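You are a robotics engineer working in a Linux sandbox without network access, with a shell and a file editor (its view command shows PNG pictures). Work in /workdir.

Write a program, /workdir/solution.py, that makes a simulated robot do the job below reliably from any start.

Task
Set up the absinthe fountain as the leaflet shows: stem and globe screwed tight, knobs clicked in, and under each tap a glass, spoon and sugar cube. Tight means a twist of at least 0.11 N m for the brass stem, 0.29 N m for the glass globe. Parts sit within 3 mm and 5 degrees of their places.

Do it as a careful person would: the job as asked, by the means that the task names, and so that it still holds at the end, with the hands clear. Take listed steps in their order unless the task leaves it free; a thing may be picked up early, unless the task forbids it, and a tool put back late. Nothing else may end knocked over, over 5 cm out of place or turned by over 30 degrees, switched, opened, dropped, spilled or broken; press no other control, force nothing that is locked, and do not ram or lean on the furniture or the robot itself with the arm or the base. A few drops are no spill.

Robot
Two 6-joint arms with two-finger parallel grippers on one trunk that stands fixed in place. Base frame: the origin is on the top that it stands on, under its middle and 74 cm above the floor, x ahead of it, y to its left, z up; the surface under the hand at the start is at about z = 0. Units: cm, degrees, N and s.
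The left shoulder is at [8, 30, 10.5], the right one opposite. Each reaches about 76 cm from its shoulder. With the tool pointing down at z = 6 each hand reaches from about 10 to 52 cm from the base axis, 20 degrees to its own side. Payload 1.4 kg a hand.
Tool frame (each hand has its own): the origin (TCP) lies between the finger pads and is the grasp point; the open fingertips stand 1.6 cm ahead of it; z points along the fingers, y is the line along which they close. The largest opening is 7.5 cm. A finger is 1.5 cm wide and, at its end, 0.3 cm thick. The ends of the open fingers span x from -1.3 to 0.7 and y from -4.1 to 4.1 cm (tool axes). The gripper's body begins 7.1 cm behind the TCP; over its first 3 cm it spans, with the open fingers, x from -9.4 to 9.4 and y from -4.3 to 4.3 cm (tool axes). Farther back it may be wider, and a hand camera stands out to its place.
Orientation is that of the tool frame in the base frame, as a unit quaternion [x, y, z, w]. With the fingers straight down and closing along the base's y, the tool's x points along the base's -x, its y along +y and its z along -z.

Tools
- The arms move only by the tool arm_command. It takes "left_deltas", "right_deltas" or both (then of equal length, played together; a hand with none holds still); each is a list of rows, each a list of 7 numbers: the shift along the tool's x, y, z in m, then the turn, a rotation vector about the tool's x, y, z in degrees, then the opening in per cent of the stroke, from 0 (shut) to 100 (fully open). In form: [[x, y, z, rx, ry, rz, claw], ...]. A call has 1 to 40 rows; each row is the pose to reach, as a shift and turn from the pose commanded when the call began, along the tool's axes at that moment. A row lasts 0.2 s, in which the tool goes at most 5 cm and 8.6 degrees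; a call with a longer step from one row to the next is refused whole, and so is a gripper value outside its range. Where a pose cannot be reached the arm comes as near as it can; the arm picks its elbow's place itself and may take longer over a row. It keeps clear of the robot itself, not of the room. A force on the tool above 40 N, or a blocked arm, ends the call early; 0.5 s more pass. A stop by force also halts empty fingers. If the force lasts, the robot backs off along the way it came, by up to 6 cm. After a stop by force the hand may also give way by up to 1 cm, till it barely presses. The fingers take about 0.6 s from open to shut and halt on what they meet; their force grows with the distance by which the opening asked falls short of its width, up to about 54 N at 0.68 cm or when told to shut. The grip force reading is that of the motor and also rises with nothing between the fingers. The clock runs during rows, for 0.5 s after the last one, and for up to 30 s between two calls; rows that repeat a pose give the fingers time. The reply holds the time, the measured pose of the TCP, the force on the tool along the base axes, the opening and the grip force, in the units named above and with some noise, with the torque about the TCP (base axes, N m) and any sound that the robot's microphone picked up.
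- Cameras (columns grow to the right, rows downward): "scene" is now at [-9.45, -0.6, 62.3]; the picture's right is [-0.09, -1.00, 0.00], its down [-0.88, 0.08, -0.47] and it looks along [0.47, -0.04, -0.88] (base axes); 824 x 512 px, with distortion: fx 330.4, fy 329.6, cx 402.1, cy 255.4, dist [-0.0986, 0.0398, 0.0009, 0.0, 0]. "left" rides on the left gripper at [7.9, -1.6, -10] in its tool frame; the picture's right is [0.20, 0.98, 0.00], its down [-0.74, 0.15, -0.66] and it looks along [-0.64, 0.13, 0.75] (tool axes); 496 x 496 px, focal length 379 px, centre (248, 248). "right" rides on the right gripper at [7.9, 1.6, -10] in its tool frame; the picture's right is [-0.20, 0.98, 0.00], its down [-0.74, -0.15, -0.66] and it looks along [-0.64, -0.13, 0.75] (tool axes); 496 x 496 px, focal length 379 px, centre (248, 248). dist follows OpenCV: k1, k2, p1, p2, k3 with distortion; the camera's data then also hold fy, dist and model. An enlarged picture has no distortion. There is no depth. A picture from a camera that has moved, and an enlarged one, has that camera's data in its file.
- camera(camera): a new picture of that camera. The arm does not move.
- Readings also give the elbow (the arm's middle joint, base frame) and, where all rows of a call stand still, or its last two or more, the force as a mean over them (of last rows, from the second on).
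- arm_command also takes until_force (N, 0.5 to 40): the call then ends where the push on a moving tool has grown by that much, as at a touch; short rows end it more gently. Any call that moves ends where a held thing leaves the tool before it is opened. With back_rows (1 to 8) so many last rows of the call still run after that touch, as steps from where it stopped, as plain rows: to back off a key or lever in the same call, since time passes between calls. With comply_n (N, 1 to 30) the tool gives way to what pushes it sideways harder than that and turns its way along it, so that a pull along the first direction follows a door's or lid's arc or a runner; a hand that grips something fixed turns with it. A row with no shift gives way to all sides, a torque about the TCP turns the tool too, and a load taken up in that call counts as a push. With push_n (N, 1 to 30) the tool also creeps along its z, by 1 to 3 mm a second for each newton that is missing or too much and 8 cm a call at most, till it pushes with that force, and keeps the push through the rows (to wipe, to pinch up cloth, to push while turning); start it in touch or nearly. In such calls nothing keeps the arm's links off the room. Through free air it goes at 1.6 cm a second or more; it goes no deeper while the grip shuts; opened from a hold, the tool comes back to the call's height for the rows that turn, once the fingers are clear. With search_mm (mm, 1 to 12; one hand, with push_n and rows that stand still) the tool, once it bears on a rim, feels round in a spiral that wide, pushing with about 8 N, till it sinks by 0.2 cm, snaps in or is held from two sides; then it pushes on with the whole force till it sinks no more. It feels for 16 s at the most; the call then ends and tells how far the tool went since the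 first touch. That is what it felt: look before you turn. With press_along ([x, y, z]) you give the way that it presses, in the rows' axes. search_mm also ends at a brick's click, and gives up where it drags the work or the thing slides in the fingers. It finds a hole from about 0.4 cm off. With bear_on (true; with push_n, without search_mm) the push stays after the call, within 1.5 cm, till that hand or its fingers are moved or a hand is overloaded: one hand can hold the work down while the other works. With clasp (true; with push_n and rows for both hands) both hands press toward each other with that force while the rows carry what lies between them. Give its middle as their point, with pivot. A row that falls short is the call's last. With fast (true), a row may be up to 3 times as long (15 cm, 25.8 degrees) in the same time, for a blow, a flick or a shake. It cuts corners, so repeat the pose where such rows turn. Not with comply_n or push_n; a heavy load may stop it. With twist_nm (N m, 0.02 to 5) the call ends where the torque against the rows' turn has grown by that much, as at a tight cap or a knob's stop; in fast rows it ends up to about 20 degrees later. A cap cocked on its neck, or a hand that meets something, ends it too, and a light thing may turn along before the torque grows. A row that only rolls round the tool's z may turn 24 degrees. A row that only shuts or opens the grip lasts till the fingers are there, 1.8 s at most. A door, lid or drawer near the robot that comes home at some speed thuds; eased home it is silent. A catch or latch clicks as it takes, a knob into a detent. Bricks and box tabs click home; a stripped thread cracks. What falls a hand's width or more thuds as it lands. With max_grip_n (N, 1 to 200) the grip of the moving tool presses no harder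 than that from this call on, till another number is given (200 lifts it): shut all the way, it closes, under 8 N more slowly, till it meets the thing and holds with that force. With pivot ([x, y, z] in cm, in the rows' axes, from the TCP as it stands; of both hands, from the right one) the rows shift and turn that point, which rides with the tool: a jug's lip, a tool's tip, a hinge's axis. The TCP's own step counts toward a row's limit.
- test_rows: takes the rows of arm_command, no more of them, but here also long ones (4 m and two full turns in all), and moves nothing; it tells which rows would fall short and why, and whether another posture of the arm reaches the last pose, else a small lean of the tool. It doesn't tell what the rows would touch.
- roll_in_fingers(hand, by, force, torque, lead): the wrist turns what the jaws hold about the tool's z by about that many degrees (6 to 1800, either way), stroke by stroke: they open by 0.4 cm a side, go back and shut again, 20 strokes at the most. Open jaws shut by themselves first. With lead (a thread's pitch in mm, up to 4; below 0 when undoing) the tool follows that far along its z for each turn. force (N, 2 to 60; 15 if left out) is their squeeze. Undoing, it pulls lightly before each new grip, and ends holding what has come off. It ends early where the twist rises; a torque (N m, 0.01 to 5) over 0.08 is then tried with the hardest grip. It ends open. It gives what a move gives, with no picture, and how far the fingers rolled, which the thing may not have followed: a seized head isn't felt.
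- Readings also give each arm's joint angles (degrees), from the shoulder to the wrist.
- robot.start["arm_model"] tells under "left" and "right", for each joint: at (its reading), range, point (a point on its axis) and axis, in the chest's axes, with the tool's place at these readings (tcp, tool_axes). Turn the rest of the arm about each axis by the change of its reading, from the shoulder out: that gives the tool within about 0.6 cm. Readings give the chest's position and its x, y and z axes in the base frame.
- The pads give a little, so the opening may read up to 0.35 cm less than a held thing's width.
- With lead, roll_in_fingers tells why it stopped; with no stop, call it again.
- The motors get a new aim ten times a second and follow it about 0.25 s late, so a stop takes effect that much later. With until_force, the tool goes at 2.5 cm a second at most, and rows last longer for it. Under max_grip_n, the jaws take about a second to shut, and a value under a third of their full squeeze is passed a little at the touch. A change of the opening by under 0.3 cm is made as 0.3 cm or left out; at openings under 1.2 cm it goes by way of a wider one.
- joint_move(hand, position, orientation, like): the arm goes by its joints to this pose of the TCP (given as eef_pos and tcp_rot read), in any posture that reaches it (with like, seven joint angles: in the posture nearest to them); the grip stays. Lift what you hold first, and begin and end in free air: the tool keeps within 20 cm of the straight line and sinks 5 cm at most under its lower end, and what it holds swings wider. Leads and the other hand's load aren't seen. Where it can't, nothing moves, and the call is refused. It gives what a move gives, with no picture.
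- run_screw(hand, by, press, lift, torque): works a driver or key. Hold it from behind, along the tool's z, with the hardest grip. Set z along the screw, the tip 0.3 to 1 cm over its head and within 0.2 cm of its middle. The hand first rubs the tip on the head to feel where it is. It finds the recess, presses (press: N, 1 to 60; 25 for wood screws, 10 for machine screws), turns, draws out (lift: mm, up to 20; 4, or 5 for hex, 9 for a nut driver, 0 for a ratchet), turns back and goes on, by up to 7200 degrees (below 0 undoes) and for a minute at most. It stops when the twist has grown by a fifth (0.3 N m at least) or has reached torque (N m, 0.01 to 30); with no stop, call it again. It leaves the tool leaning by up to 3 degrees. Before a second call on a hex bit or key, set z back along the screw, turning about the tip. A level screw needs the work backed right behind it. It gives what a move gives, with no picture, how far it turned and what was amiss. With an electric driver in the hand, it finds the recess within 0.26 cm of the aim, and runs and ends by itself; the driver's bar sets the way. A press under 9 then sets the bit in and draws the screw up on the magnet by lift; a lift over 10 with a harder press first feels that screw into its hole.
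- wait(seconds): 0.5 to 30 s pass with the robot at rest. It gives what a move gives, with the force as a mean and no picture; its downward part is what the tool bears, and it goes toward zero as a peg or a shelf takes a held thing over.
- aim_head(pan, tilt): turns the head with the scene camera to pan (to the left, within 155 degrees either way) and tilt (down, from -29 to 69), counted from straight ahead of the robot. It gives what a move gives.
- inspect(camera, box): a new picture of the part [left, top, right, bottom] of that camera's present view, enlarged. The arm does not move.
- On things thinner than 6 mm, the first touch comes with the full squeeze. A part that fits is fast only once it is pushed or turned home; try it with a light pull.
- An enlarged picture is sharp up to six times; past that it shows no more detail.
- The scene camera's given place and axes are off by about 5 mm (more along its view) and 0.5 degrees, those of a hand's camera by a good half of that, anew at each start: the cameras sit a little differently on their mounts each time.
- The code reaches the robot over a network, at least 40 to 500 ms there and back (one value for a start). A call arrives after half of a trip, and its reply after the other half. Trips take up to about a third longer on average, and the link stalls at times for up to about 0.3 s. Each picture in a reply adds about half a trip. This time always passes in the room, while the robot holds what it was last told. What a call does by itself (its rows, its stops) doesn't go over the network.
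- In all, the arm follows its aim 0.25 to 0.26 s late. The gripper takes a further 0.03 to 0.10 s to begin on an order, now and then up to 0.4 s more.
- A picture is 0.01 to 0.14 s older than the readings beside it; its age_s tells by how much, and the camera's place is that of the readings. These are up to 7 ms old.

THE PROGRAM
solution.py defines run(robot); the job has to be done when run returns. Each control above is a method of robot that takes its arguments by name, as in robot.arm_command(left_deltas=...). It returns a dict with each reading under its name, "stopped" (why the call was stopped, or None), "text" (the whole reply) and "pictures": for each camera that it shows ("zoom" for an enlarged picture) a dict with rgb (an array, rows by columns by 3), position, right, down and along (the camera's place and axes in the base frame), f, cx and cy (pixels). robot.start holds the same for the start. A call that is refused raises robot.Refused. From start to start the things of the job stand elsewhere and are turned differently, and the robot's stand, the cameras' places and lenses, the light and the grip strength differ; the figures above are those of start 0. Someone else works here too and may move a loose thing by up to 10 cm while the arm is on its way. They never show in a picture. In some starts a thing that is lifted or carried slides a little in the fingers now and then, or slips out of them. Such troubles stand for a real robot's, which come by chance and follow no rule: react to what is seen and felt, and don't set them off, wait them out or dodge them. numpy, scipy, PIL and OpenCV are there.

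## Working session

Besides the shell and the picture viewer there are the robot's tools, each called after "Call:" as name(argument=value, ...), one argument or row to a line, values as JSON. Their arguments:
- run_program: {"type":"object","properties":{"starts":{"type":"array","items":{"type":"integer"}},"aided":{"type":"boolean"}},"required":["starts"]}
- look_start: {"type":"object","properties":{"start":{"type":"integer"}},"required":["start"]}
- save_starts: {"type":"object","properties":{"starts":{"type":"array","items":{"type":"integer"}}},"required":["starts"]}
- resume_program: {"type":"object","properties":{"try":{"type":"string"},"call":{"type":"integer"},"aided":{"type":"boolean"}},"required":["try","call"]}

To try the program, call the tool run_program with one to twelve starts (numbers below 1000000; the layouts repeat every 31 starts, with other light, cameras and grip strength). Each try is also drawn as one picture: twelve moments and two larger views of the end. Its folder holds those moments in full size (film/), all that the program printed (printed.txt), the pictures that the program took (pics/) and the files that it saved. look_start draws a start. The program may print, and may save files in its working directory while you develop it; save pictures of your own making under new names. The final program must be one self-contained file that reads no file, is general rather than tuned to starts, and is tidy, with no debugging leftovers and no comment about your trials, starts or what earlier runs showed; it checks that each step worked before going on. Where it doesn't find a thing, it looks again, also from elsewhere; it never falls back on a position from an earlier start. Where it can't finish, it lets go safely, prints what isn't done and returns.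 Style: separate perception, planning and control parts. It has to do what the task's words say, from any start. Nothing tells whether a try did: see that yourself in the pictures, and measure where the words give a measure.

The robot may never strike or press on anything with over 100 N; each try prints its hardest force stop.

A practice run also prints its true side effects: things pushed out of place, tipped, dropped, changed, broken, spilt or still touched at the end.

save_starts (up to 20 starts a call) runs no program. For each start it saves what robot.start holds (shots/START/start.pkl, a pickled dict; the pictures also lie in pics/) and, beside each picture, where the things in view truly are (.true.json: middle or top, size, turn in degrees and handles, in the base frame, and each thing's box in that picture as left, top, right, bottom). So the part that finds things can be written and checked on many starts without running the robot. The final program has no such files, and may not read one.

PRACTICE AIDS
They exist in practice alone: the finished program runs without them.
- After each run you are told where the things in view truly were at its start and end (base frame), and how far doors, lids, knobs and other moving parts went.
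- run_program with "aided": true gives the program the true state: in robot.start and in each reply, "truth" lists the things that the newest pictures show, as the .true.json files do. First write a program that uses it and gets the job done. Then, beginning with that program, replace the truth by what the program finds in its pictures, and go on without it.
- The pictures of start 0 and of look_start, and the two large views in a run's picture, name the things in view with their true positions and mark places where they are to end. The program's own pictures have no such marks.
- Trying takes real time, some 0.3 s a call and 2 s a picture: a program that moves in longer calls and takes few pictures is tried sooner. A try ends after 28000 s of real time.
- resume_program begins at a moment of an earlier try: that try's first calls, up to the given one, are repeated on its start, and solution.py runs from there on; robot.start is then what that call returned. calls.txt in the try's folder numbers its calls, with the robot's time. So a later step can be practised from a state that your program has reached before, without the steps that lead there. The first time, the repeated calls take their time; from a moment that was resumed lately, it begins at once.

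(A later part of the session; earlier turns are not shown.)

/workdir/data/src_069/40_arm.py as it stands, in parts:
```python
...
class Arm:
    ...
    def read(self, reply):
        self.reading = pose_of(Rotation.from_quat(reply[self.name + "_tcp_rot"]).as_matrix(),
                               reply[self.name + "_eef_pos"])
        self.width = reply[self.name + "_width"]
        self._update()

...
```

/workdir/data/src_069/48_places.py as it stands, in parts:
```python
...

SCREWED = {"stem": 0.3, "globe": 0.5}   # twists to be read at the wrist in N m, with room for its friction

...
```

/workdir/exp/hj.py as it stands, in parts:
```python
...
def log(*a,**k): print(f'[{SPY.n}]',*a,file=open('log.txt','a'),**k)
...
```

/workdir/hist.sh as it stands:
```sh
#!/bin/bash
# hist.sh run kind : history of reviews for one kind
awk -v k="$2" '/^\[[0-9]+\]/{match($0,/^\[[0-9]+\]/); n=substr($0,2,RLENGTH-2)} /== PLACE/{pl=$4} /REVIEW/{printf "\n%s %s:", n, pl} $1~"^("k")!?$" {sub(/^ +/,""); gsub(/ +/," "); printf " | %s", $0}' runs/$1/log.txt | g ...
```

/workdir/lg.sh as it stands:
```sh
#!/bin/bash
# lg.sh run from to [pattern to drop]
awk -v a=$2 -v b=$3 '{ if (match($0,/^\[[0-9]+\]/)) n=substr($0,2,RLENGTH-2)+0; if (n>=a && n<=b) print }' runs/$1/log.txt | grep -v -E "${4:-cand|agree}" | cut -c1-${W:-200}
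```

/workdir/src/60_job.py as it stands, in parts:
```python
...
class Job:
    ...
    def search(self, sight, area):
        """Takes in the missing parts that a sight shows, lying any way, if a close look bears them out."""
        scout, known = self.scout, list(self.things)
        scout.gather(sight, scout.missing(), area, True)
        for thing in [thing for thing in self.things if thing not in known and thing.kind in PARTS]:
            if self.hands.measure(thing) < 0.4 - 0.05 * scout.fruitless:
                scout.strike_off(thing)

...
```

```bash
cd /workdir; W=200 ./lg.sh 069_start122 255 300 'fit|revise|agree' | cut -c1-170 | head -50; echo; W=200 ./lg.sh 069_start138 301 450 'revise|agree|fit' | cut -c1-170 | head -120
```

```text
[255]
        REVIEW
        stem [-0.   -0.    0.07]0.0
[255] == PLACE glass cpu 119
[255] drag stem[ 24.  -25.2  12.2] left tilt 60 at [ 0.5 -0.   3.5] 
[255] park right
[255] reach stem[ 24.  -25.2  12.2] left tilt 60 at [ 0.5 -0.   3.5] 
[261]    width 2.3
[262]       ease F [-4.0, -3.0, -0.6] M [0.23, -0.24, 0.3] tcp [ 24.07 -24.7    7.46] yaw 17.3
[263]       ease F [-4.9, -7.6, -0.5] M [0.27, -0.3, 0.38] tcp [ 24.23 -24.63   7.47] yaw 15.9
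[264]       ease F [-6.0, -9.2, -0.8] M [0.1, -0.29, 0.13] tcp [ 24.47 -24.36   7.47] yaw 15.7
[265]       ease F [-6.2, -8.8, -1.6] M [-0.02, -0.29, -0.02] tcp [ 24.92 -23.86   7.48] yaw 15.9
[266]       ease F [-6.7, -8.8, 0.5] M [0.01, -0.16, -0.24] tcp [ 25.15 -23.6    7.5 ] yaw 16.2
[267]       ease F [-8.4, -8.5, 0.1] M [0.07, -0.16, -0.14] tcp [ 25.59 -23.29   7.52] yaw 17.7
[268]       ease F [-8.6, -6.5, 0.9] M [0.0, -0.1, -0.2] tcp [ 25.72 -23.2    7.51] yaw 18.2
[269]       ease F [-8.4, -6.3, -0.1] M [0.13, -0.03, -0.14] tcp [ 25.87 -23.15   7.5 ] yaw 18.7
[270]       ease F [-11.3, -5.7, 0.2] M [-0.01, -0.06, -0.07] tcp [ 25.9  -23.14   7.49] yaw 18.7
[271]       ease F [-10.8, -3.1, 0.2] M [-0.07, -0.02, -0.1] tcp [ 25.94 -23.14   7.48] yaw 19.0
[272]       ease F [-11.9, -4.0, 0.8] M [0.02, 0.02, -0.14] tcp [ 25.97 -23.13   7.48] yaw 19.0
[273]       ease F [-12.7, -4.8, 0.5] M [0.05, -0.02, -0.03] tcp [ 26.   -23.15   7.48] yaw 19.0
[274]       ease F [-1.4, 1.0, 0.8] M [0.08, -0.17, 0.02] tcp [ 25.3  -23.37   7.49] yaw 17.6
[274] let_go left
[276] == PLACE stem cpu 121
[278] screw stem[ 25.3 -23.8  12.2] 0.30 
[278] park right
[278] reach stem[ 25.3 -23.8  12.2] left tilt 52 at [0.2 0.2 7. ] 
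[284]    width 2.53
[285] stopped: stopped in row 3 (left hand): the torque grew by the amount asked; the commanded pose is now the measured one
[288]    width 2.53
[288] tighten stem[ 25.3 -23.8  12.2] left tilt 52 at [0.2 0.2 7. ]  0.30
[289]       ease F [0.7, 2.5, 3.8] M [-0.29, -0.02, -0.12] tcp [ 24.99 -23.88  11.19] yaw 68.8
[290]       ease F [0.7, -2.8, 5.2] M [-0.01, 0.07, 0.17] tcp [ 24.97 -23.88  11.17] yaw 68.7
[291]       ease F [0.9, -3.0, 7.4] M [-0.01, 0.1, 0.16] tcp [ 24.96 -23.89  11.17] yaw 68.1
[292]       ease F [0.6, 1.4, 4.0] M [-0.14, 0.1, 0.15] tcp [ 24.94 -23.9   11.15] yaw 67.7
[293]       ease F [1.1, -2.1, 5.8] M [-0.21, 0.16, 0.15] tcp [ 24.93 -23.9   11.17] yaw 67.2
[294]       ease F [0.9, -0.4, 5.0] M [-0.16, 0.05, 0.38] tcp [ 24.93 -23.89  11.19] yaw 66.6
[295]       ease F [0.1, -3.3, 6.1] M [-0.11, 0.06, 0.44] tcp [ 24.95 -23.9   11.19] yaw 66.3
[296]       ease F [0.5, 1.6, 0.2] M [0.19, -0.09, 0.34] tcp [ 25.26 -23.85  11.33] yaw 66.8
[296] let_go left
[300]
        REVIEW
        stem [-0.   -0.    0.04]0.0
[300] == PLACE glass cpu 125

[301]
        REVIEW
        stem [0.   0.01 0.01]0.2
        glass [ 0.1  -0.02 -0.  ]0.1
        glass [-0.07 -0.06  0.  ]0.1
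[301] == PLACE spoon cpu 109
[303]    cand globe 0.52 [41.  26.9  5.6]
[303] park left
[303] take spoon[44.4 -6.1  1.7] right tilt 42 at [-0.  -7.4  0.7]
[303] reach spoon[44.4 -6.1  1.7] right tilt 42 at [-0.  -7.4  0.7] 
[310]    width 0.91
[314] carry right goal[33.9 14.  12.2]
[315] line_up right goal[33.9 14.  12.2] 0.70 
[324] lower right goal[33.9 14.  12.2] 0.10
[326] let_go right
[330]
        REVIEW
        stem [ 0.    0.01 -0.04]0.1
        glass [ 0.14  0.01 -0.  ]0.1
        glass [-0.08 -0.03 -0.  ]0.1
        spoon [-0.11  0.03 -0.  ]0.1
[330] park right
[332] examine spoon
[332] close_views spoon[31.4 14.  12.3] 
[332] park right
[338]   -> False [0.24 0.13] None
[338]
        REVIEW
        stem [-0.    0.01  0.03]0.1
        glass [ 0.11 -0.03 -0.  ]0.1
        glass [-0.07 -0.07 -0.  ]0.2
        spoon! [-0.12  0.17  0.01]0.1
[338]   ^ at fill
[338] SETBACK the spoon is not quite in its place
[338] == PLACE spoon cpu 125
[339] park left
[340] take spoon[50.3 -5.8  1.7] right tilt 24 at [-0.  -7.2  0.8]
[340] reach spoon[50.3 -5.8  1.7] right tilt 24 at [-0.  -7.2  0.8] 
[350]    width 0.91
[354] carry right goal[33.5 -5.6 12.1]
[355] line_up right goal[33.5 -5.6 12.1] 0.70 
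[364] lower right goal[33.5 -5.6 12.2] 0.10
[369] let_go right
[373] examine spoon
[373] close_views spoon[30.9 -5.3 12.3] 
[373] park left
[379]   -> False [0.48 0.27] None
[379] examine spoon
[379] close_views spoon[31.4 14.  12.3] 
[379] park right
[386]   -> False [0.25 0.14] None
[386]
        REVIEW
        stem [0.   0.02 0.03]0.2
        glass [ 0.14 -0.02 -0.  ]0.1
        glass [-0.07 -0.08 -0.01]0.2
        spoon! [0.17 0.38 0.01]0.3
        spoon! [-0.12  0.17  0.02]0.1
[386]   ^ at fill
[386] SETBACK the spoon is not quite in its place
[386] == PLACE spoon cpu 139
[386] park left
[387] take spoon[30.8 -5.4 12.3] right tilt 12 at [-0.  -7.1  0.9] 0.60 
[387] reach spoon[30.8 -5.4 12.3] right tilt 12 at [-0.  -7.1  0.9] 
[394]    width 0.91
[397] set_down right goal[33.5 -5.5 12.2]  0.10
[397] line_up right goal[33.5 -5.5 12.2] 0.70  0.08
[406] lower right goal[33.5 -5.5 12.2] 0.10
[408] let_go right 
[412] examine spoon
[412] close_views spoon[31.3 14.  12.3] 
[412] park right
[419]   -> False [0.27 0.23] None
[419]
        REVIEW
        stem [0.01 0.03 0.03]0.2
        glass [ 0.14 -0.04 -0.  ]0.2
        glass [-0.07 -0.07 -0.01]0.3
        spoon [ 0.01 -0.02  0.  ]0.1
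        spoon! [-0.12  0.19  0.03]0.2
[419] park right
[420] examine spoon
[420] close_views spoon[31.3 13.9 12.3] 
[420] park right
[426]   -> False [0.27 0.2 ] None
[426]
        REVIEW
        stem [0.   0.03 0.02]0.2
        glass [ 0.11 -0.05 -0.  ]0.2
        glass [-0.07 -0.06 -0.  ]0.3
        spoon [-0.01 -0.    0.01]0.0
        spoon! [-0.12  0.2   0.03]0.2
[426] == PLACE spoon cpu 154
[426] park right
[426] take spoon[31.3 13.9 12.3] left tilt 12 at [-0.  -7.1  0.9] 0.60 
[426] reach spoon[31.3 13.9 12.3] left tilt 12 at [-0.  -7.1  0.9] 
[433]    width 0.91
[436] set_down left goal[33.9 14.  12.2]  0.10
[436] line_up left goal[33.9 14.  12.2] 0.70  0.08
[442] lower left goal[33.9 14.  12.2] 0.10
[444] let_go left 
[448]
        REVIEW
        stem [-0.    0.04  0.04]0.3
        glass [ 0.11 -0.04 -0.  ]0.2
        glass [-0.07 -0.08 -0.01]0.3
        spoon [-0.01  0.01  0.01]0.0
        spoon [-0.02  0.02  0.  ]0.5
[448] park left
[450]
        REVIEW
        stem [-0.    0.04  0.03]0.3
        glass [ 0.11 -0.04 -0.  ]0.2
        glass [-0.07 -0.06 -0.01]0.3
        spoon [-0.01  0.01  0.01]0.0
        spoon [0.   0.02 0.  ]0.2
[450] == PLACE cube cpu 170
```

```bash
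cd /workdir; for s in 117 120 123; do echo == $s; cat hist.sh >/dev/null; grep -A12 REVIEW runs/069_start$s/log.txt | tail -13; done; ./hist.sh 069_start120 'cube|spoon|cross|glass' | cut -c1-200 | tail -40
```

```text
== 117
        REVIEW
        stem [ 0.02 -0.01  0.07]0.3
        glass [ 0.15 -0.13 -0.01]0.2
        glass [ 0.15 -0.06 -0.  ]0.2
        spoon [ 0.02 -0.18  0.04]0.8
        spoon [ 0.   -0.02  0.01]0.4
        cube [ 0.12 -0.04  0.01]2.6
        cube [-0.06  0.09  0.  ]2.9
        crossarm [0.07 0.04 0.16]0.4
        knob [0.06 0.03 0.16]0.0
        knob [0.07 0.06 0.24]0.0
        globe [0.07 0.01 0.12]0.4
        lid [ 0.06 -0.01  0.11]0.5
== 120
        REVIEW
        stem [-0.04  0.02  0.04]0.3
        glass [-0.    0.04  0.02]0.2
        glass [-0.05 -0.    0.02]0.3
        spoon [0.12 0.03 0.08]0.6
        spoon [-0.03 -0.03  0.12]0.3
        cube [0.18 0.04 0.04]1.4
        cube [ 0.06 -0.05  0.05]0.6
        crossarm [-0.11  0.04  0.1 ]0.9
        knob [-0.13  0.15  0.09]0.0
        knob [-0.13 -0.06  0.17]0.0
        globe [-0.13  0.01  0.14]0.5
        lid [-0.33 -0.05  0.1 ]0.1
== 123
        REVIEW
        stem [-0.    0.01  0.02]0.2
        glass [ 0.    0.11 -0.01]0.3
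        glass [-0.   -0.06 -0.02]0.3
        spoon [-0.11 -0.11  0.02]0.7
        spoon [-0.11 -0.17  0.02]0.4
        cube [ 0.01 -0.03  0.  ]2.7
        cube [ 0.12 -0.14  0.01]0.5
        crossarm [0.   0.05 0.05]0.5
        knob [0.   0.09 0.1 ]0.0
        knob [0.   0.01 0.01]0.0
        globe [-0.01 -0.   -0.11]0.0
        lid [ 0.02  0.01 -0.13]0.8
223 glass: | glass [-0.01 -0. 0. ]0.1
225 glass: | glass [-0.1 -0.01 0. ]0.1
299 glass: | glass [-0.12 0.03 0. ]0.1 | glass [-0.03 -0.03 -0. ]0.1
301 glass: | glass [-0.1 0. 0. ]0.1 | glass [-0.04 -0.01 0. ]0.1
331 spoon: | glass [0.04 0.1 0. ]0.1 | glass [-0.03 -0.02 0. ]0.1 | spoon [ 0.01 -0.1 0.03]0.2
333 spoon: | glass [-0.08 0. 0. ]0.1 | glass [-0.07 -0.01 0. ]0.3 | spoon [-0.04 -0.05 0.04]0.3
365 spoon: | glass [-0.02 -0.01 0.01]0.2 | glass [-0.01 -0. 0.01]0.4 | spoon [ 0.01 -0.04 0.01]0.6 | spoon [ 0.02 -0.04 0.04]0.4
367 spoon: | glass [-0.08 -0.01 0.01]0.2 | glass [-0.04 -0.01 0.01]0.4 | spoon [-0.02 -0.03 0.01]0.5 | spoon [-0. -0.06 0.04]0.4
395 cube: | glass [-0.04 0. 0.01]0.2 | glass [-0.02 -0.01 0.01]0.4 | spoon [ 0.05 -0.04 0.03]0.6 | spoon [ 0.01 -0.05 0.04]0.4 | cube [ 0.11 -0.02 -0. ]0.4
397 cube: | glass [-0.08 -0.01 0.01]0.2 | glass [-0.05 -0.01 0.01]0.4 | spoon [-0.01 -0.03 0.03]0.5 | spoon [-0.02 -0.06 0.04]0.4 | cube [ 0.05 -0.02 -0. ]0.2
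439 cube: | glass [-0.08 -0.01 0.01]0.2 | glass [-0.04 -0.01 0. ]0.4 | spoon [-0.01 -0.03 0.03]0.5 | spoon [-0.01 -0.01 0.05]0.4 | cube [ 0.05 -0.02 -0. ]0.2 | cube [ 0. -0.12 0. ]0.5
441 cube: | glass [-0.09 0. 0.01]0.2 | glass [-0.05 -0. 0. ]0.4 | spoon [-0.01 -0.01 0.03]0.4 | spoon [-0.02 -0.03 0.05]0.4 | cube [ 0.03 0.01 -0. ]0.4 | cube [ 0.04 -0.04 0. ]0.6
499 crossarm: | glass [-0.01 0.02 0. ]0.2 | glass [-0.13 0.05 0.01]0.2 | spoon [0.08 0. 0.05]0.7 | spoon [ 0.07 -0. 0.07]0.2 | cube [0.16 0.01 0.02]0.7 | cube [ 0.15 -0.03 0.03]0.7
565 knob: | glass [-0.07 0.05 -0. ]0.2 | glass [-0.04 0.03 0.02]0.3 | spoon [0.03 0.02 0.07]0.4 | spoon [0.01 0. 0.07]0.2 | cube [0.1 0.04 0.02]0.2 | cube [ 0.06 -0.01 0.03]0.5
631 knob: | glass [-0.01 0.01 -0. ]0.2 | glass [-0.06 0.01 0.02]0.3 | spoon [0.06 0.02 0.06]0.4 | spoon [0.05 0.01 0.1 ]0.2 | cube [0.08 0.04 0.02]2.9 | cube [ 0.07 -0.03 0.04]1.4
781 globe: | glass [-0.03 0.08 -0. ]0.2 | glass [-0.03 -0.01 0.02]0.3 | spoon [0.09 0.06 0.07]0.3 | spoon [ 0.06 -0. 0.11]0.3 | cube [0.15 0.1 0.05]2.3 | cube [ 0.08 -0.02 0.05]0.2
827 lid: | glass [-0.03 0.04 0.01]0.2 | glass [-0.02 -0. 0.02]0.3 | spoon [0.09 0.02 0.08]0.4 | spoon [-0.02 -0.03 0.11]0.3 | cube [0.15 0.03 0.05]1.4 | cube [ 0. -0.04 0.05]0.6
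841 None: | glass [-0. 0.04 0.02]0.2 | glass [-0.05 -0. 0.02]0.3 | spoon [0.12 0.03 0.08]0.6 | spoon [-0.03 -0.03 0.12]0.3 | cube [0.18 0.04 0.04]1.4 | cube [ 0.06 -0.05 0.05]0.6
```

```bash
cd /workdir; f=$(ls shots/*/pics/*.true.json shots/*/*.true.json 2>/dev/null | head -1); head -c 700 $f; echo; grep -l TRUE runs/*/log.txt | tail -20 | tr '\n' ' '; ls runs/069_start120; ls runs/069_start120/film
```

```text
{"time_s": 0.0, "things": [{"name": "marble base", "centre": [24.1, -12.0, 2.6], "size": [28.0, 11.5, 5.1], "yaw": 123.0, "tilt": 0, "foot_top_z": [0.0, 5.1]}, {"name": "brass lid", "centre": [44.0, 15.3, 1.9], "size": [5.6, 5.6, 3.8], "yaw": 40.0, "tilt": 0, "foot_top_z": [0.0, 3.8], "box": [0, 88, 61, 179]}, {"name": "absinthe glass", "centre": [26.5, 36.5, 5.0], "size": [5.8, 5.8, 10.0], "yaw": -99.0, "tilt": 0, "foot_top_z": [0.0, 10.1]}, {"name": "slotted spoon", "centre": [43.4, -19.4, 1.7], "size": [3.6, 13.1, 0.2], "yaw": -15.0, "tilt": 0, "foot_top_z": [1.6, 1.8]}, {"name": "sugar cube", "centre": [44.3, 3.2, 1.2], "size": [1.6, 1.6, 1.6], "yaw": -74.0, "tilt": 0, "foot_top_z": [0.4
runs/047_start9/log.txt runs/049_start10/log.txt runs/049_start11/log.txt runs/049_start12/log.txt runs/049_start13/log.txt runs/049_start14/log.txt runs/049_start3/log.txt runs/049_start7/log.txt runs/050_start13/log.txt runs/050_start14/log.txt runs/050_start15/log.txt runs/050_start6/log.txt runs/052_start0/log.txt runs/052_start1/log.txt runs/052_start2/log.txt runs/052_start5/log.txt runs/058_start23/log.txt runs/058_start25/log.txt runs/058_start26/log.txt runs/058_start55/log.txt calls.txt
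ck
film
film.png
fits
log.txt
moves.pkl
pics
printed.txt
solution.py
00_0s.png
01_45s.png
02_118s.png
03_215s.png
04_352s.png
05_549s.png
06_695s.png
07_861s.png
08_1030s.png
09_1240s.png
10_1529s.png
11_1762s.png
```

```bash
cd /workdir; cat > exp/tq.py <<'E'
import re,sys,glob
for f in sorted(glob.glob(f'runs/{sys.argv[1]}*/log.txt')):
    L=open(f).read().split('\n')
    for i,l in enumerate(L):
        if ' tighten '+sys.argv[2] in l:
            out=[]
            for m in L[i+1:]:
                if 'ease F' not in m: break
                M=eval(re.search(r'M (\[.*?\])',m).group(1)); y=float(m.split('yaw')[1]); out.append((M[2],y))
            y0=out[0][1]
            print(f.split('/')[1][4:],re.search(r'(left|right) tilt \d+',l).group(0),' '.join(f'{m:.2f}@{(y0-y+180)%360-180:.1f}' for m,y in out))
E
python exp/tq.py 069 globe; python exp/tq.py 067 globe; echo; python exp/tq.py 069 stem
```

```text
start117 right tilt 80 0.05@0.0 0.11@0.3 0.10@0.8 0.15@1.5 0.16@1.9 0.16@2.5 0.16@3.5 0.18@4.6 0.22@5.9 0.26@7.6 0.32@9.4 0.41@11.6 0.28@13.8 0.37@15.7 0.38@18.0 0.51@20.3 0.66@23.0 0.40@22.5
start118 right tilt 64 -0.13@0.0 0.03@0.0 -0.03@0.0 0.07@0.1 0.14@0.3 0.17@0.6 0.11@0.9 0.12@1.5 0.12@2.2 0.17@2.8 0.21@3.5 0.26@4.9 0.35@6.6 0.22@8.4 0.21@10.2 0.24@12.4 0.38@14.9 0.36@17.9 0.35@21.0 0.36@24.8 0.19@29.8 0.49@34.3 0.60@38.3 0.88@42.2 0.39@41.5
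start119 left tilt 64 -0.22@0.0 -0.08@0.1 0.15@0.2 0.20@0.3 0.11@0.3 0.10@0.5 0.07@0.8 0.20@1.4 0.21@2.2 0.18@2.9 0.18@4.0 0.21@5.5 0.29@7.2 0.29@9.1 0.38@11.3 0.43@13.7 0.50@16.1 0.55@18.5 0.03@17.8
start120 right tilt 64 -0.10@0.0 0.08@0.1 -0.12@0.1 0.03@0.2 -0.06@0.2 0.05@0.3 0.12@0.7 0.12@1.0 0.12@1.6 0.13@2.6 0.14@3.5 0.20@4.6 0.17@6.1 0.29@7.7 0.23@9.9 0.45@11.9 0.31@14.2 0.32@17.2 0.24@20.5 0.16@24.5 0.31@29.2 0.48@33.3 0.65@37.6 0.83@41.7 0.78@41.4
start121 left tilt 64 -0.01@0.0 0.06@0.1 0.12@0.2 0.10@0.5 0.15@0.8 0.14@1.3 0.15@2.1 0.18@2.8 0.12@3.9 0.19@5.1 0.22@6.4 0.21@7.8 0.16@9.5 0.31@11.2 0.38@13.3 0.36@15.6 0.42@18.3 0.68@21.1 0.74@23.8 0.25@23.0
start122 left tilt 80 0.02@0.0 0.11@0.3 0.11@0.6 0.16@0.8 0.17@1.0 0.14@1.5 0.19@2.1 0.13@2.8 0.15@3.9 0.19@5.4 0.19@6.5 0.26@8.2 0.22@10.1 0.30@12.0 0.34@14.5 0.41@17.2 0.44@19.3 0.60@22.2 0.66@25.1 0.24@24.3
start123 right tilt 64 -0.08@0.0 0.06@0.1 0.02@0.2 0.19@0.5 0.09@0.9 0.05@1.4 0.08@1.9 0.07@2.7 0.05@4.0 0.15@5.3 0.09@7.0 0.15@8.8 0.24@11.3 0.19@14.0 0.27@17.0 0.37@20.2 0.42@23.2 0.56@26.7 0.62@30.0 0.48@29.6
start137 right tilt 72 0.12@0.0 0.10@0.4 0.10@1.1 0.15@1.8 0.14@2.5 0.17@3.3 0.18@4.8 0.21@6.4 0.20@8.2 0.13@10.0 0.22@12.2 0.27@14.3 0.36@17.0 0.60@19.5 0.41@21.7 0.54@24.6 0.61@26.9 0.27@26.7
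start138 right tilt 64 0.01@0.0 0.07@0.2 0.12@0.2 0.08@0.5 0.14@0.9 0.15@1.3 0.13@1.7 0.13@2.7 0.28@3.8 0.15@5.4 0.22@6.8 0.24@8.4 0.18@10.3 0.21@12.1 0.11@15.1 0.23@18.5 0.40@22.0 0.50@25.4 0.55@28.7 0.27@28.2
start147 left tilt 72 -0.09@0.0 0.02@0.2 0.09@0.2 0.07@0.4 0.14@0.5 0.13@0.8 0.15@1.4 0.16@1.9 0.17@3.0 0.29@4.5 0.31@6.1 0.11@8.3 0.31@10.2 0.33@12.4 0.50@14.6 0.19@17.4 0.39@20.0 0.46@22.8 0.45@25.9 0.49@29.0 0.74@32.2 0.81@35.1 0.13@34.3
start108 left tilt 64 -0.01@0.0 0.07@0.3 0.15@0.6 0.11@1.2 0.11@1.6 0.13@2.7 0.14@3.7 0.09@4.8 0.15@6.2 0.16@7.9 0.20@9.2 0.39@11.2 0.30@13.6 0.37@16.2 0.34@18.8 0.45@21.7 0.39@24.8 0.66@28.0 0.75@31.0 0.41@30.2
start109 left tilt 64 -0.02@0.0 0.15@0.2 0.10@0.2 0.17@0.4 0.12@0.7 0.18@1.1 0.21@1.9 0.17@2.6 0.28@3.7 0.15@4.8 0.22@6.4 0.19@8.0 0.29@9.7 0.29@11.7 0.38@13.9 0.41@16.3 0.50@18.6 0.60@21.0 0.09@20.2
start110 right tilt 64 0.03@0.0 0.06@0.1 0.06@0.3 0.11@0.6 0.09@1.1 0.09@1.6 0.11@2.4 0.08@3.2 0.07@4.4 0.14@5.4 0.16@6.5 0.09@8.0 0.04@10.5 0.22@13.1 0.29@15.3 0.26@17.7 0.37@20.2 0.40@22.9 0.57@25.7 0.46@28.0 0.61@30.7 0.58@33.2 0.42@32.8
start111 left tilt 64 0.02@0.0 0.07@0.3 0.14@0.8 0.08@1.3 0.10@1.8 0.15@2.4 0.08@3.3 0.14@4.2 0.15@5.3 0.14@6.6 0.16@8.4 0.29@10.2 0.23@12.0 0.23@14.4 0.55@16.8 0.17@20.4 0.16@24.4 0.50@28.5 0.60@32.4 0.48@31.8
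start112 left tilt 72 -0.01@0.0 0.12@0.1 0.17@0.4 0.17@0.9 0.23@1.7 0.20@2.2 0.19@3.1 0.24@4.0 0.21@4.9 0.20@6.3 0.23@7.8 0.25@9.9 0.40@11.8 0.38@14.2 0.45@16.4 0.51@19.0 0.58@21.4 0.30@20.8
start113 left tilt 64 -0.09@0.0 -0.07@0.1 0.02@0.3 0.15@0.3 0.09@0.5 0.10@0.7 0.12@0.8 0.17@1.3 0.19@1.7 0.17@2.6 0.16@3.3 0.20@4.8 0.37@6.9 0.22@9.2 0.29@11.5 0.35@14.3 0.45@17.3 0.42@20.7 0.29@25.7 0.50@29.5 0.69@32.9 0.45@32.2
start114 left tilt 72 0.02@0.0 0.03@0.1 0.06@0.3 0.04@0.7 0.18@1.1 0.12@1.5 0.16@2.1 0.17@2.6 0.18@3.7 0.24@4.5 0.26@5.8 0.19@7.7 0.31@9.9 0.29@12.3 0.40@14.6 0.38@17.1 0.54@19.5 0.55@22.2 0.21@21.5
start115 left tilt 64 0.06@0.0 0.13@0.2 0.09@0.1 0.07@0.2 0.16@0.5 0.13@0.7 0.16@1.2 0.20@2.0 0.11@3.0 0.18@4.2 0.24@5.2 0.22@6.2 0.26@7.3 0.21@9.0 0.29@11.2 0.46@13.5 0.37@15.9 0.43@18.7 0.60@21.6 0.67@24.5 0.19@23.9

start117 right tilt 60 -0.12@0.0 0.05@0.1 0.09@0.3 0.07@0.6 0.09@1.2 0.16@1.9 0.22@2.5 0.12@3.1 0.17@4.3 0.27@5.5 0.20@7.5 0.11@9.9 0.30@12.4 0.25@15.4 0.45@18.2 0.49@20.9 0.14@20.7
start118 right tilt 52 -0.07@0.0 -0.05@-0.1 0.04@0.0 0.06@0.2 0.11@0.1 0.05@0.3 0.08@0.4 0.10@0.8 0.15@1.3 0.14@2.4 0.19@3.3 0.13@4.0 0.07@5.0 0.13@6.6 0.24@8.5 0.17@10.0 0.19@12.3 0.19@14.5 0.20@17.4 0.66@19.8 0.65@22.1 0.30@21.8
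start119 right tilt 52 0.03@0.0 -0.05@-0.3 -0.02@-0.3 0.01@-0.3 0.03@-0.6 0.02@-0.6 0.07@-0.6 0.02@-0.6 0.04@-0.5 0.12@-0.4 0.11@-0.4 0.10@-0.1 0.13@-0.1 0.09@-0.1 0.06@0.3 0.05@0.7 0.10@1.1 0.04@1.6 0.14@2.4 0.06@3.6 0.14@4.9 0.10@6.5 0.20@8.5 0.21@10.8 0.21@13.7 0.24@17.7 0.58@22.7 0.54@29.3 0.15@29.1
start120 right tilt 52 -0.11@0.0 -0.04@0.0 0.00@0.1 0.09@0.1 0.10@0.1 0.12@0.0 0.11@0.2 -0.01@0.3 0.08@0.4 0.11@0.5 0.13@0.5 0.06@1.0 0.12@1.3 0.09@1.8 0.16@2.5 0.12@3.3 0.15@4.1 0.10@5.2 0.12@6.4 0.14@7.6 0.19@8.8 0.14@10.7 0.23@12.6 0.16@15.0 0.14@17.8 0.60@20.0 0.54@22.7 0.23@22.3
start121 left tilt 52 0.00@0.0 0.09@0.0 0.15@0.0 0.09@0.2 0.16@0.5 0.15@1.0 0.18@1.5 0.22@2.1 0.14@3.2 0.18@4.0 0.19@5.2 0.15@6.7 0.20@8.5 0.17@10.5 0.23@13.0 0.20@15.8 0.35@19.2 0.82@22.2 0.29@21.9
start122 left tilt 52 -0.05@0.0 0.11@0.1 0.11@0.3 0.18@0.5 0.14@0.8 0.11@1.6 0.20@2.4 0.12@3.6 0.17@5.1 0.25@7.1 0.26@9.0 0.17@11.8 0.15@14.6 0.46@17.6 0.54@21.0 0.33@20.4
start122 left tilt 52 -0.12@0.0 0.17@0.1 0.16@0.7 0.15@1.1 0.15@1.6 0.38@2.2 0.44@2.5 0.34@2.0
start123 right tilt 52 0.01@0.0 0.16@0.0 0.17@0.2 0.16@0.2 0.14@0.4 0.17@0.4 0.19@0.6 0.13@1.0 0.08@1.5 0.09@2.2 0.11@2.8 0.12@3.5 0.20@4.8 0.19@5.8 0.13@7.3 0.19@9.0 0.22@11.1 0.34@13.6 0.52@15.3 0.33@14.9
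start137 right tilt 60 -0.02@0.0 0.04@0.0 0.07@0.2 0.02@0.6 0.05@1.2 0.05@2.1 0.04@3.0 0.11@4.2 0.08@5.5 0.09@7.0 0.09@8.9 0.11@10.4 0.05@12.5 0.06@15.4 0.08@18.9 0.04@22.9 0.04@27.4 0.05@32.8 0.13@38.7 0.08@45.3 0.06@52.2 0.06@59.1 0.07@65.9 0.08@72.4 0.09@72.4
start137 right tilt 60 0.07@0.0 0.04@0.2 0.08@0.5 0.07@0.6 0.14@1.3 0.13@1.5 0.08@2.0 0.17@2.3 0.13@2.6 0.11@3.4 0.12@4.8 0.16@6.3 0.26@8.3 0.21@10.6 0.15@13.4 0.20@16.6 0.18@20.0 0.47@23.9 0.47@27.7 0.20@27.6
start137 right tilt 60 -0.14@0.0 0.16@0.1 0.12@0.5 0.22@0.6 0.20@1.1 0.18@1.8 0.19@2.6 0.33@3.4 0.33@3.9 0.30@3.8
start138 right tilt 52 -0.01@0.0 0.06@0.2 0.17@0.4 0.13@0.5 0.12@0.9 0.16@1.2 0.10@1.9 0.15@2.6 0.17@3.5 0.12@4.8 0.11@6.4 0.23@8.6 0.18@10.8 0.19@13.5 0.15@16.8 0.69@19.4 0.57@21.9 0.29@21.6
start147 left tilt 52 -0.05@0.0 0.06@0.1 0.17@0.3 0.08@0.4 0.18@0.4 0.11@0.5 0.12@0.9 0.18@1.3 0.15@1.9 0.17@2.7 0.21@3.7 0.18@4.7 0.15@6.4 0.14@8.1 0.22@9.9 0.16@12.6 0.21@16.0 0.41@19.8 0.58@23.2 0.21@23.1
```

```bash
cd /workdir; W=200 ./lg.sh 069_start118 271 361 'agree' | cut -c1-190 | grep -v "^        " | head -70; echo; W=200 ./lg.sh 069_start118 440 507 'agree' | cut -c1-190 | grep -v "^        " | head -60
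```

```text
[271]    fit 0.5s base 0.63 mv 0.02,0.1; stem 0.69 mv 0.04,0.1; glass 0.60 mv 0.08,0.1; glass 0.68 mv 0.02,0.1;
[271]     revise stem 0.68 seen 1.00 MOVED 0.00,0.0 
[271]     revise glass 0.61 seen 0.96 MOVED 0.00,0.0 
[271]     revise glass 0.66 seen 1.00 MOVED 0.02,0.1 
[271]
[271] == PLACE spoon cpu 103
[273]    cand globe 0.42 [19.8 41.3  5.6]
[273] park left
[273] take spoon[ 34.2 -10.4   1.7] right tilt 24 at [ 0.  -6.6  0.8]
[273] reach spoon[ 34.2 -10.4   1.7] right tilt 24 at [ 0.  -6.6  0.8] 
[276]    fit 0.3s spoon 0.67/0.82 mv 0.04,0.1; tool [-0.01  0.19  0.02 -0.18  0.12  0.34]
[283]    width 0.93
[286]    fit 0.2s spoon 0.82 mv 0.03,1.1;
[286]    fit 0.3s spoon 0.76/0.82 mv 0.11,1.1; tool [ 0.02  0.07 -0.03 -0.09  0.04  0.08]
[286]     revise spoon 0.79 seen 1.48   w 0.92
[286] carry right goal[12.8 11.7 12.2]
[288] line_up right goal[12.8 11.7 12.2] 0.70 
[290]    fit 0.2s spoon 0.70 mv 0.68,5.0;
[290]     revise spoon 0.72 seen 0.54   w 0.92
[290]    fit 0.6s base 0.70/0.00 mv 0.01,0.0; stem 0.64/0.00 mv 0.02,0.0; glass 0.66/0.00 mv 0.03,0.1; spoon 0.66/0.71 mv 0.09,0.4; tool [-0.01 -0.06 -0.08  0.07  0.03 -0.09]
[290]     revise spoon 0.69 seen 1.32   w 0.92
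[297]    fit 0.1s spoon 0.73 mv 0.04,0.6;
[297]    fit 0.7s base 0.71/0.88 mv 0.01,0.0; stem 0.64/0.00 mv 0.01,0.0; glass 0.68/0.86 mv 0.02,0.1; spoon 0.65/0.73 mv 0.15,0.6; tool [ 0.01  0.04  0.14 -0.16  0.19  0.  ]
[297]     revise spoon 0.69 seen 1.29   w 0.92
[304]    fit 0.1s spoon 0.73 mv 0.05,0.7;
[304]    fit 0.6s base 0.71/0.89 mv 0.01,0.0; stem 0.63/0.00 mv 0.01,0.0; glass 0.69/0.00 mv 0.01,0.0; spoon 0.65/0.72 mv 0.05,0.6; tool [ 0.01  0.02  0.01 -0.17  0.15 -0.03]
[304]     revise spoon 0.69 seen 1.28   w 0.92
[304] lower right goal[12.8 11.7 12.2] 0.10
[304]   ^ at fill>insert>lower>glide>line
[304] SETBACK a straight move is out of reach
[304] rise right 3.00
[306]    fit 0.1s spoon 0.73 mv 0.05,0.7;
[306]    fit 0.2s spoon 0.64/0.73 mv 0.01,0.8; tool [-0.01  0.01 -0.05  0.07 -0.   -0.06]
[306]     revise spoon 0.69 seen 1.28   w 0.92
[306] == PLACE spoon cpu 113
[306] carry right goal[ 34.  -10.1   1.6]
[308] set_down right goal[ 34.  -10.1   1.6] 
[308] line_up right goal[ 34.  -10.1   1.6] 0.70  0.40
[310]    fit 0.1s spoon 0.74 mv 0.06,0.4;
[310]    fit 0.2s spoon 0.77/0.75 mv 0.15,0.7; tool [-0.12 -0.07  0.02  0.07 -0.07 -0.1 ]
[310]     revise spoon 0.76 seen 1.05   w 0.92
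[316]    fit 0.1s spoon 0.78 mv 0.02,0.3;
[316]    fit 0.2s spoon 0.71/0.78 mv 0.06,0.5; tool [-0.05 -0.04 -0.04  0.09  0.    0.08]
[316]     revise spoon 0.76 seen 1.05   w 0.92
[316] lower right goal[ 34.  -10.1   1.6] 0.03
[321] let_go right 
[325]    cand globe 0.42 [19.8 41.3  5.6]
[325] park right
[326] take spoon[33.2 -7.9  1.7] left tilt 12 at [-0.  -7.1  0.9]
[326] reach spoon[33.2 -7.9  1.7] left tilt 12 at [-0.  -7.1  0.9] 
[330]    fit 0.3s spoon 0.72/0.80 mv 0.14,0.4; tool [-0.07 -0.09  0.01  0.09 -0.04  0.16]
[333]    width 0.9
[337]    fit 0.1s spoon 0.61 mv 0.06,0.4;
[337]    fit 0.2s spoon 0.72/0.61 mv 0.10,0.4; tool [-0.06 -0.01 -0.02 -0.02  0.02 -0.01]
[337]     revise spoon 0.67 seen 0.90   w 0.89
[337] carry left goal[32.1  7.9 12.2]
[338] line_up left goal[32.1  7.9 12.2] 0.70 
[340]    fit 0.1s spoon 0.56 mv 0.09,0.4;
[340]    fit 0.9s base 0.62/0.83 mv 0.00,0.0; stem 0.75/0.70 mv 0.01,0.0; glass 0.72/0.58 mv 0.03,0.0; spoon 0.66/0.56 mv 0.17,0.3; tool [-0.12 -0.01 -0.02  0.13 -0.25  0.14]
[340]     revise spoon 0.63 seen 1.38   w 0.89
[347]    fit 0.1s spoon 0.55 mv 0.11,0.5;
[347]     revise spoon 0.56 seen 0.48   w 0.89
[347]    fit 1.0s base 0.63/0.83 mv 0.00,0.0; stem 0.73/0.69 mv 0.00,0.0; glass 0.74/0.54 mv 0.00,0.0; spoon 0.69/0.54 mv 0.13,0.5; tool [-0.07  0.01 -0.05  0.03 -0.17  0.04]
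[347]     revise spoon 0.65 seen 1.38   w 0.89
[353]    fit 0.2s spoon 0.55 mv 0.13,0.3;
[353]     revise spoon 0.56 seen 0.51   w 0.89
[353]    fit 1.2s base 0.63/0.83 mv 0.00,0.0; stem 0.74/0.69 mv 0.00,0.0; glass 0.74/0.56 mv 0.00,0.0; spoon 0.69/0.53 mv 0.12,0.4; tool [-0.02  0.01 -0.03  0.05 -0.1  -0.04]
[353]     revise spoon 0.65 seen 1.39   w 0.89
[353] lower left goal[32.1  7.9 12.2] 0.10
[355] let_go left

[440]    fit 0.2s cube 0.72/0.75 mv 0.05,0.3; tool [-0.12  0.05  0.01 -0.04  0.09  0.11]
[443]    width 1.56
[447]    fit 0.1s cube 0.59 mv 0.13,3.2;
[447]    fit 0.1s cube 0.00/0.59 mv 0.13,3.2; tool [ 0.  0.  0.  0.  0. -0.]
[447]     revise cube 0.60 seen 0.87   w 1.56
[447] carry left goal[12.8 11.7 12.4]
[448] line_up left goal[12.8 11.7 12.4] 0.70 
[450]    fit 0.2s cube 0.67 mv 0.14,2.7;
[450]    fit 0.8s base 0.73/0.84 mv 0.00,0.1; stem 0.00/0.82 mv 0.03,0.0; spoon 0.58/0.61 mv 0.05,0.1; cube 0.67/0.72 mv 0.27,3.4; tool [-0.06 -0.01  0.08  0.24 -0.05 -0.09]
[450]     revise cube 0.71 seen 1.29   w 1.56
[457]    fit 0.1s cube 0.71 mv 0.12,0.6;
[457]    fit 0.7s base 0.71/0.85 mv 0.00,0.0; stem 0.00/0.87 mv 0.01,0.0; spoon 0.58/0.57 mv 0.01,0.0; cube 0.68/0.73 mv 0.19,0.4; tool [ 0.05 -0.03  0.04  0.19 -0.01  0.11]
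[457]     revise cube 0.71 seen 1.23   w 1.56
[464]    fit 0.1s cube 0.69 mv 0.08,1.6;
[464]    fit 0.7s base 0.72/0.85 mv 0.00,0.0; stem 0.00/0.84 mv 0.00,0.0; spoon 0.57/0.61 mv 0.01,0.0; cube 0.66/0.73 mv 0.21,3.6; tool [-0.01 -0.03  0.04  0.13  0.03  0.01]
[464]     revise cube 0.71 seen 1.38   w 1.56
[469]    fit 0.2s cube 0.71 mv 0.11,0.7;
[469]    fit 0.8s base 0.72/0.85 mv 0.00,0.0; stem 0.00/0.85 mv 0.00,0.0; spoon 0.58/0.58 mv 0.01,0.0; cube 0.71/0.73 mv 0.18,0.7; tool [-0.03  0.03  0.08  0.03 -0.01 -0.08]
[469]     revise cube 0.72 seen 1.27   w 1.56
[473]    fit 0.1s cube 0.71 mv 0.17,2.6;
[473]    fit 0.7s base 0.72/0.84 mv 0.00,0.0; stem 0.00/0.86 mv 0.00,0.0; spoon 0.57/0.60 mv 0.01,0.0; cube 0.67/0.75 mv 0.14,3.5; tool [ 0.03 -0.01  0.01  0.09 -0.01  0.13]
[473]     revise cube 0.72 seen 1.26   w 1.56
[477]    fit 0.1s cube 0.70 mv 0.12,0.8;
[477]    fit 0.8s base 0.73/0.84 mv 0.00,0.0; stem 0.00/0.83 mv 0.00,0.0; spoon 0.58/0.58 mv 0.00,0.0; cube 0.71/0.72 mv 0.14,0.9; tool [-0.02  0.03  0.02  0.02  0.04 -0.09]
[477]     revise cube 0.72 seen 1.23   w 1.56
[482]    fit 0.1s cube 0.71 mv 0.18,2.7;
[482]    fit 0.7s base 0.71/0.84 mv 0.00,0.0; stem 0.00/0.86 mv 0.00,0.0; spoon 0.57/0.60 mv 0.00,0.0; cube 0.65/0.75 mv 0.15,3.6; tool [ 0.02  0.   -0.    0.09 -0.04  0.08]
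[482]     revise cube 0.71 seen 1.20   w 1.56
[487]    fit 0.1s cube 0.71 mv 0.13,0.8;
[487]    fit 0.9s base 0.72/0.84 mv 0.00,0.0; stem 0.00/0.83 mv 0.00,0.0; spoon 0.58/0.58 mv 0.00,0.0; cube 0.69/0.72 mv 0.16,0.5; tool [-0.03  0.02  0.02  0.01 -0.01 -0.1 ]
[487]     revise cube 0.71 seen 1.21   w 1.56
[491]   ^ at fill>insert>line_up
[491] SETBACK the cube could not be lined up
[491] rise left 3.00
[494]    fit 0.1s cube 0.69 mv 0.10,2.5;
[494]    fit 0.2s cube 0.68/0.70 mv 0.14,3.6; tool [-0.08 -0.02 -0.01  0.01  0.11 -0.1 ]
[494]     revise cube 0.70 seen 1.43   w 1.56
[494] == PLACE cube cpu 169
[494] carry left goal[12.8 11.7 12.4]
[495] line_up left goal[12.8 11.7 12.4] 0.70 
[497]    fit 0.1s cube 0.60 mv 0.14,0.6;
[497]    fit 0.9s base 0.68/0.82 mv 0.01,0.0; stem 0.00/0.72 mv 0.00,0.0; spoon 0.58/0.66 mv 0.01,0.0; cube 0.00/0.60 mv 0.07,0.4; tool [-0.02 -0.07  0.02  0.07 -0.25 -0.02]
[497]     revise cube 0.59 seen 0.84   w 1.56
[500]    fit 0.1s cube 0.54 mv 0.14,0.7;
[500]     revise cube 0.55 seen 0.85   w 1.56
[500]    fit 0.8s base 0.68/0.81 mv 0.01,0.0; stem 0.00/0.71 mv 0.01,0.0; spoon 0.54/0.66 mv 0.01,0.0; cube 0.00/0.54 mv 0.09,0.4; tool [-0.03 -0.03  0.01  0.08 -0.25 -0.11]
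[500]    fit 0.6s base 0.81/0.69 mv 0.01,0.0; stem 0.71/0.00 mv 0.01,0.0; spoon 0.66/0.54 mv 0.01,0.0; cube 0.54/0.00 mv 0.09,0.4; tool [-0.03 -0.03  0.01  0.08 -0.25 -0.11]
[500]     revise cube 0.54 seen 0.84   w 1.56
[500] lower left goal[12.8 11.7 12.4] 0.10
[501] let_go left
[505]    fit 1.6s base 0.60/0.83 mv 0.00,0.0; stem 0.00/0.69 mv 0.01,0.0; glass 0.00/0.00 mv 0.00,0.0; glass 0.65/0.74 mv 0.04,0.1; spoon 0.00/0.00 mv 0.00,0.0; spoon 0.59/0.68 mv 0.04,0.6; 
[505]     revise stem 0.70 seen 0.73 MOVED 0.00,0.0 
[505]     revise glass 0.00 seen 0.00 MOVED 0.00,0.0 
[505]     revise glass 0.70 seen 1.42 MOVED 0.01,0.0 
[505]     revise spoon 0.00 seen 0.00 MOVED 0.00,0.0 
[505]     revise spoon 0.65 seen 0.97 MOVED 0.01,0.0 
[505]     revise cube 0.00 seen 0.00 MOVED 0.01,0.0 
[505]     revise cube 0.70 seen 1.00 MOVED 0.04,0.2 
[505]
[505] park left
```

```bash
cd /workdir; sed -i 's/SCREWED = {"stem": 0.3, "globe": 0.5} /SCREWED = {"stem": 0.3, "globe": 0.55} /' src/48_places.py; grep -n "^SCREWED" src/48_places.py; python build.py exp/hj.py; du -sh runs; df -h /workdir | tail -1; cat src/00_head.py src/52_scout.py
```

```text
11:SCREWED = {"stem": 0.3, "globe": 0.55}   # twists to be read at the wrist in N m, with room for its friction
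25G	runs
/dev/vda        252G   27G   55G  33% /
"""Sets up the absinthe fountain with a two-armed robot.

The file has five parts: geometry, the shapes of the things, perception (outlines of known
shapes fitted to pictures), planning (kinematics, clearance, grasps, paths) and control (moves
steered by the cameras), followed by the leaflet's steps. Units are cm, degrees and N.
"""
import collections
import contextlib
import copy
import functools
import itertools
import math

import cv2
import numpy as np
from scipy.sparse.csgraph import dijkstra
from scipy.spatial import ConvexHull
from scipy.spatial.transform import Rotation


# ------------------------------------------------------------------------------------------------
# Control: looking for things
# ------------------------------------------------------------------------------------------------

# Things that are only kept clear of, and how many of each there may be.
FURNITURE = {"leaflet": 2, "stand": 1, "pick block": 1, "dish": 1, "block": 1}

# What is looked for, in this order, and the least likeness that counts.
LEAST = {"leaflet": 0.48, "stand": 0.42, "pick block": 0.36, "dish": 0.48, "block": 0.42, "globe": 0.33,
         "glass": 0.42, "stem": 0.58, "crossarm": 0.48, "lid": 0.46, "spoon": 0.6, "cube": 0.55, "knob": 0.48}


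def around(point, distance):
    return np.clip([point[:2] - distance, point[:2] + distance], *REACH)


class Sight:
    """A camera's whole view with its tints, and a way to enlarge parts of it."""

    def __init__(self, view, enlarge, phantoms=()):
        self.view, self.enlarge, self.phantoms = view, enlarge, list(phantoms)
        self.table = table_colour(view)
        self.maps, self.enlarged = tint_maps(view, self.table), []

    def closer(self, thing):
        """An enlarged view of a thing, with its tints."""
        corners = thing.corners()
        for view, maps in self.enlarged:
            pixels = view.project(corners)[0]
            if view.inside(pixels, 12).all() and np.ptp(pixels, axis=0).max() > 30:
                return view, maps
        view = self.enlarge(corners) or self.view
        self.enlarged = self.enlarged[-3:] + [(view, tint_maps(view, self.table))]
        return self.enlarged[-1]

    def examine(self, thing, known, any_way):
        """Fits a thing that may be here, and tells its likeness. Promising parts are enlarged."""
        least, score = LEAST[thing.kind], 0
        for close in (False, True):
            view, maps = self.closer(thing) if close else (self.view, self.maps)
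            stand(thing, thing.pose, 1.5 * grain(thing.kind), 8)
            Fit([(view, thing)], known, 0.25)
            if close and any_way:
                revise([view], thing, known, askew(thing))
            score = likeness(view, maps, thing, known)
            if thing.kind not in PARTS or contrasts(view, maps, thing.kind, thing.pose, np.zeros((1, 3))) < least - 0.1:
                break
        return 0 if intrudes(thing, known, 0.8) else score

    def find(self, kind, known, area, any_way):
        """The likeliest thing of a kind that is not known yet, and its likeness."""
        best, known, attitudes = (0, None), known + self.phantoms, RESTS[kind][:None if any_way else 1]
        for thing in sightings(self.view, self.maps, kind, attitudes, area, known + [POLE], 4):
            best = max(best, (self.examine(thing, known, any_way), thing), key=lambda item: item[0])
            if best[0] > LEAST[kind] + 0.2:
                break
        return best


class Scout:
    """Keeps the list of the things on the table."""

    def __init__(self, rig):
        self.rig, self.things, self.scores = rig, [], {}
        self.base = Thing("base", Frame())
        self.watched = {}    # how plainly the head last saw each tall part
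        self.phantoms = []   # doubtful sightings by the head that a closer look did not bear out
        self.fruitless = 0   # searches in a row that left something missing; each makes it less choosy

    def all(self, kind):
        return [thing for thing in self.things if thing.kind == kind]

    def missing(self):
        return [kind for kind in LEAST if len(self.all(kind)) < PARTS.get(kind, 0)]

    def is_doubtful(self, thing):
        return self.scores[thing] < LEAST[thing.kind] + 0.15

    def strike_off(self, thing):
        self.things.remove(thing)
        if self.is_doubtful(thing):
            self.phantoms.append(Thing(thing.kind, Frame(thing.pose)))

    def head_sight(self, pan):
        rig = self.rig
        rig.aim_head(pan)
        frame = Frame(rig.head_frame().pose)
        return Sight(rig.head_view(frame), functools.partial(rig.head_view, frame), self.phantoms)

    def hand_sight(self, arm):
        arm.lens.reset()
        return Sight(self.rig.hand_view(arm), functools.partial(self.rig.hand_view, arm))

    def gather(self, sight, kinds, area=REACH, any_way=False):
        """Adds what a sight shows of these kinds. A better match replaces a doubtful one."""
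        for kind in kinds:
            count = (PARTS | FURNITURE)[kind]
            for _ in range(count):
                full = len(self.all(kind)) == count
                rival = min(filter(self.is_doubtful, self.all(kind) * full), key=self.scores.get, default=None)
                if full and rival is None:
                    break
                known = [thing for thing in self.things if thing is not rival]
                limits = {"leaflet": ([45, -np.inf], np.inf), "dish": around(self.base.position, 45)}
                score, thing = sight.find(kind, known, np.clip(area, *limits.get(kind, REACH)), any_way)
                if score < self.scores.get(rival, LEAST[kind] - 0.03 * min(self.fruitless, 4)):
                    break
                self.things[:] = known + [thing]
                self.scores[thing] = score
        self.add_rest(sight)

    def add_rest(self, sight):
        """The spoons hide most of their rest, so it is fitted from where they lie."""
        spoons = self.all("spoon")
        if len(spoons) == 2 and not self.all("rest"):
            pose = pose_of(spoons[0].pose[:3, :3], (spoons[0].position + spoons[1].position) / 2)
            rest = Thing("rest", Frame())
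            stand(rest, pose @ shift(0, -1, -REST_HEIGHT) @ rot_z(90), 0.4, 3)
            Fit([(sight.closer(rest)[0], rest)], self.things)
            self.things.append(rest)

    def find_base(self):
        """Finds the base, turns the head to it, and calibrates the head's camera by it."""
        rig, base = self.rig, self.base
        for pan in (0, -50, 50):
            sight = self.head_sight(pan)
            for guess in sightings(sight.view, sight.maps, "base", RESTS["base"], REACH, [POLE], 3):
                rig.aim_head(pan_to(guess.position))
                frame = rig.head_frame()
                if self.fit_base(guess.pose, frame):
                    rig.head_error, rig.home_pan = inverse(rig.head_pose) @ frame.pose, rig.pan
                    return self.things.append(base)
        raise Setback("the base was not found")

    def follow_base(self, distance):
        """Whether the base is found again within a distance of where it was."""
        base, pose = self.base, self.base.pose
        others = [thing for thing in self.things if not thing.frame.rides_on(base.frame)]
        sight = self.head_sight(self.rig.home_pan)
        guesses = sightings(sight.view, sight.maps, "base", RESTS["base"], around(base.position, distance), others, 3)
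        for guess in [guess.pose for guess in guesses] + [pose]:
            guess = min(guess @ TURNS["base"], key=lambda turned: gap(turned, pose)[1])
            if self.fit_base(guess, self.rig.head_frame()):
                return True
        stand(base, pose, 0.01, 0.03)
        return False

    def fit_base(self, pose, frame):
        """Whether the head sees the base at about this pose."""
        base = self.base
        stand(base, pose, 2, 5)
        view = self.rig.head_view(frame, base.corners(), 4)
        supported = view and Fit([(view, base)], self.things).support(base) > 0.6
        self.fix_base()
        return supported and agreement([view], base, self.things)[1] > 0.45

    def fix_base(self):
        stand(self.base, shift(*self.base.position[:2], 0) @ rot_z(heading(self.base.pose[:3, 0])), 0.01, 0.03)

    def survey(self):
        """Sights toward the base and to both sides of it."""
        return (self.head_sight(pan_to(self.base.position + [0, side, 0])) for side in (0, -45, 45))

    def keep_watch(self):
        """Makes sure that the tall parts on the table have not been moved."""
        tall = [thing for thing in self.things if thing.kind in TALL and thing.frame.parent is None]
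        sight = tall and self.head_sight(self.rig.home_pan)
        for thing in tall:
            others = [other for other in self.things if other is not thing]
            if Trace(sight.view, thing, others).visible > 0.8:
                score = sight.examine(Thing(thing.kind, Frame(thing.pose)), others, False)
                if score < 0.5 * self.watched.get(thing, 0):
                    raise Lost(thing)
                self.watched[thing] = score

    def blind_spots(self, near):
        """Spots of the table to show to a hand's camera: those near a point or hidden from the head first."""
        grid = np.stack(np.meshgrid((16, 32, 48), np.arange(-75, 76, 18) + self.base.position[1], 0), -1).reshape(-1, 3)
        grid = grid[np.abs(grid[:, 1]) < REACH[1, 1] - 10]
        blockers = self.things + [thing for arm in self.rig.arms for thing in arm.parked_body()]
        hidden = np.mean([hidden_by(blockers, grid + [x, y, 1], self.rig.head_pose[:3, 3])
                          for x, y in itertools.product((-6, 0, 6), repeat=2)], 0)
        return grid[np.argsort(norm(grid - near) - 60 * hidden)]
```

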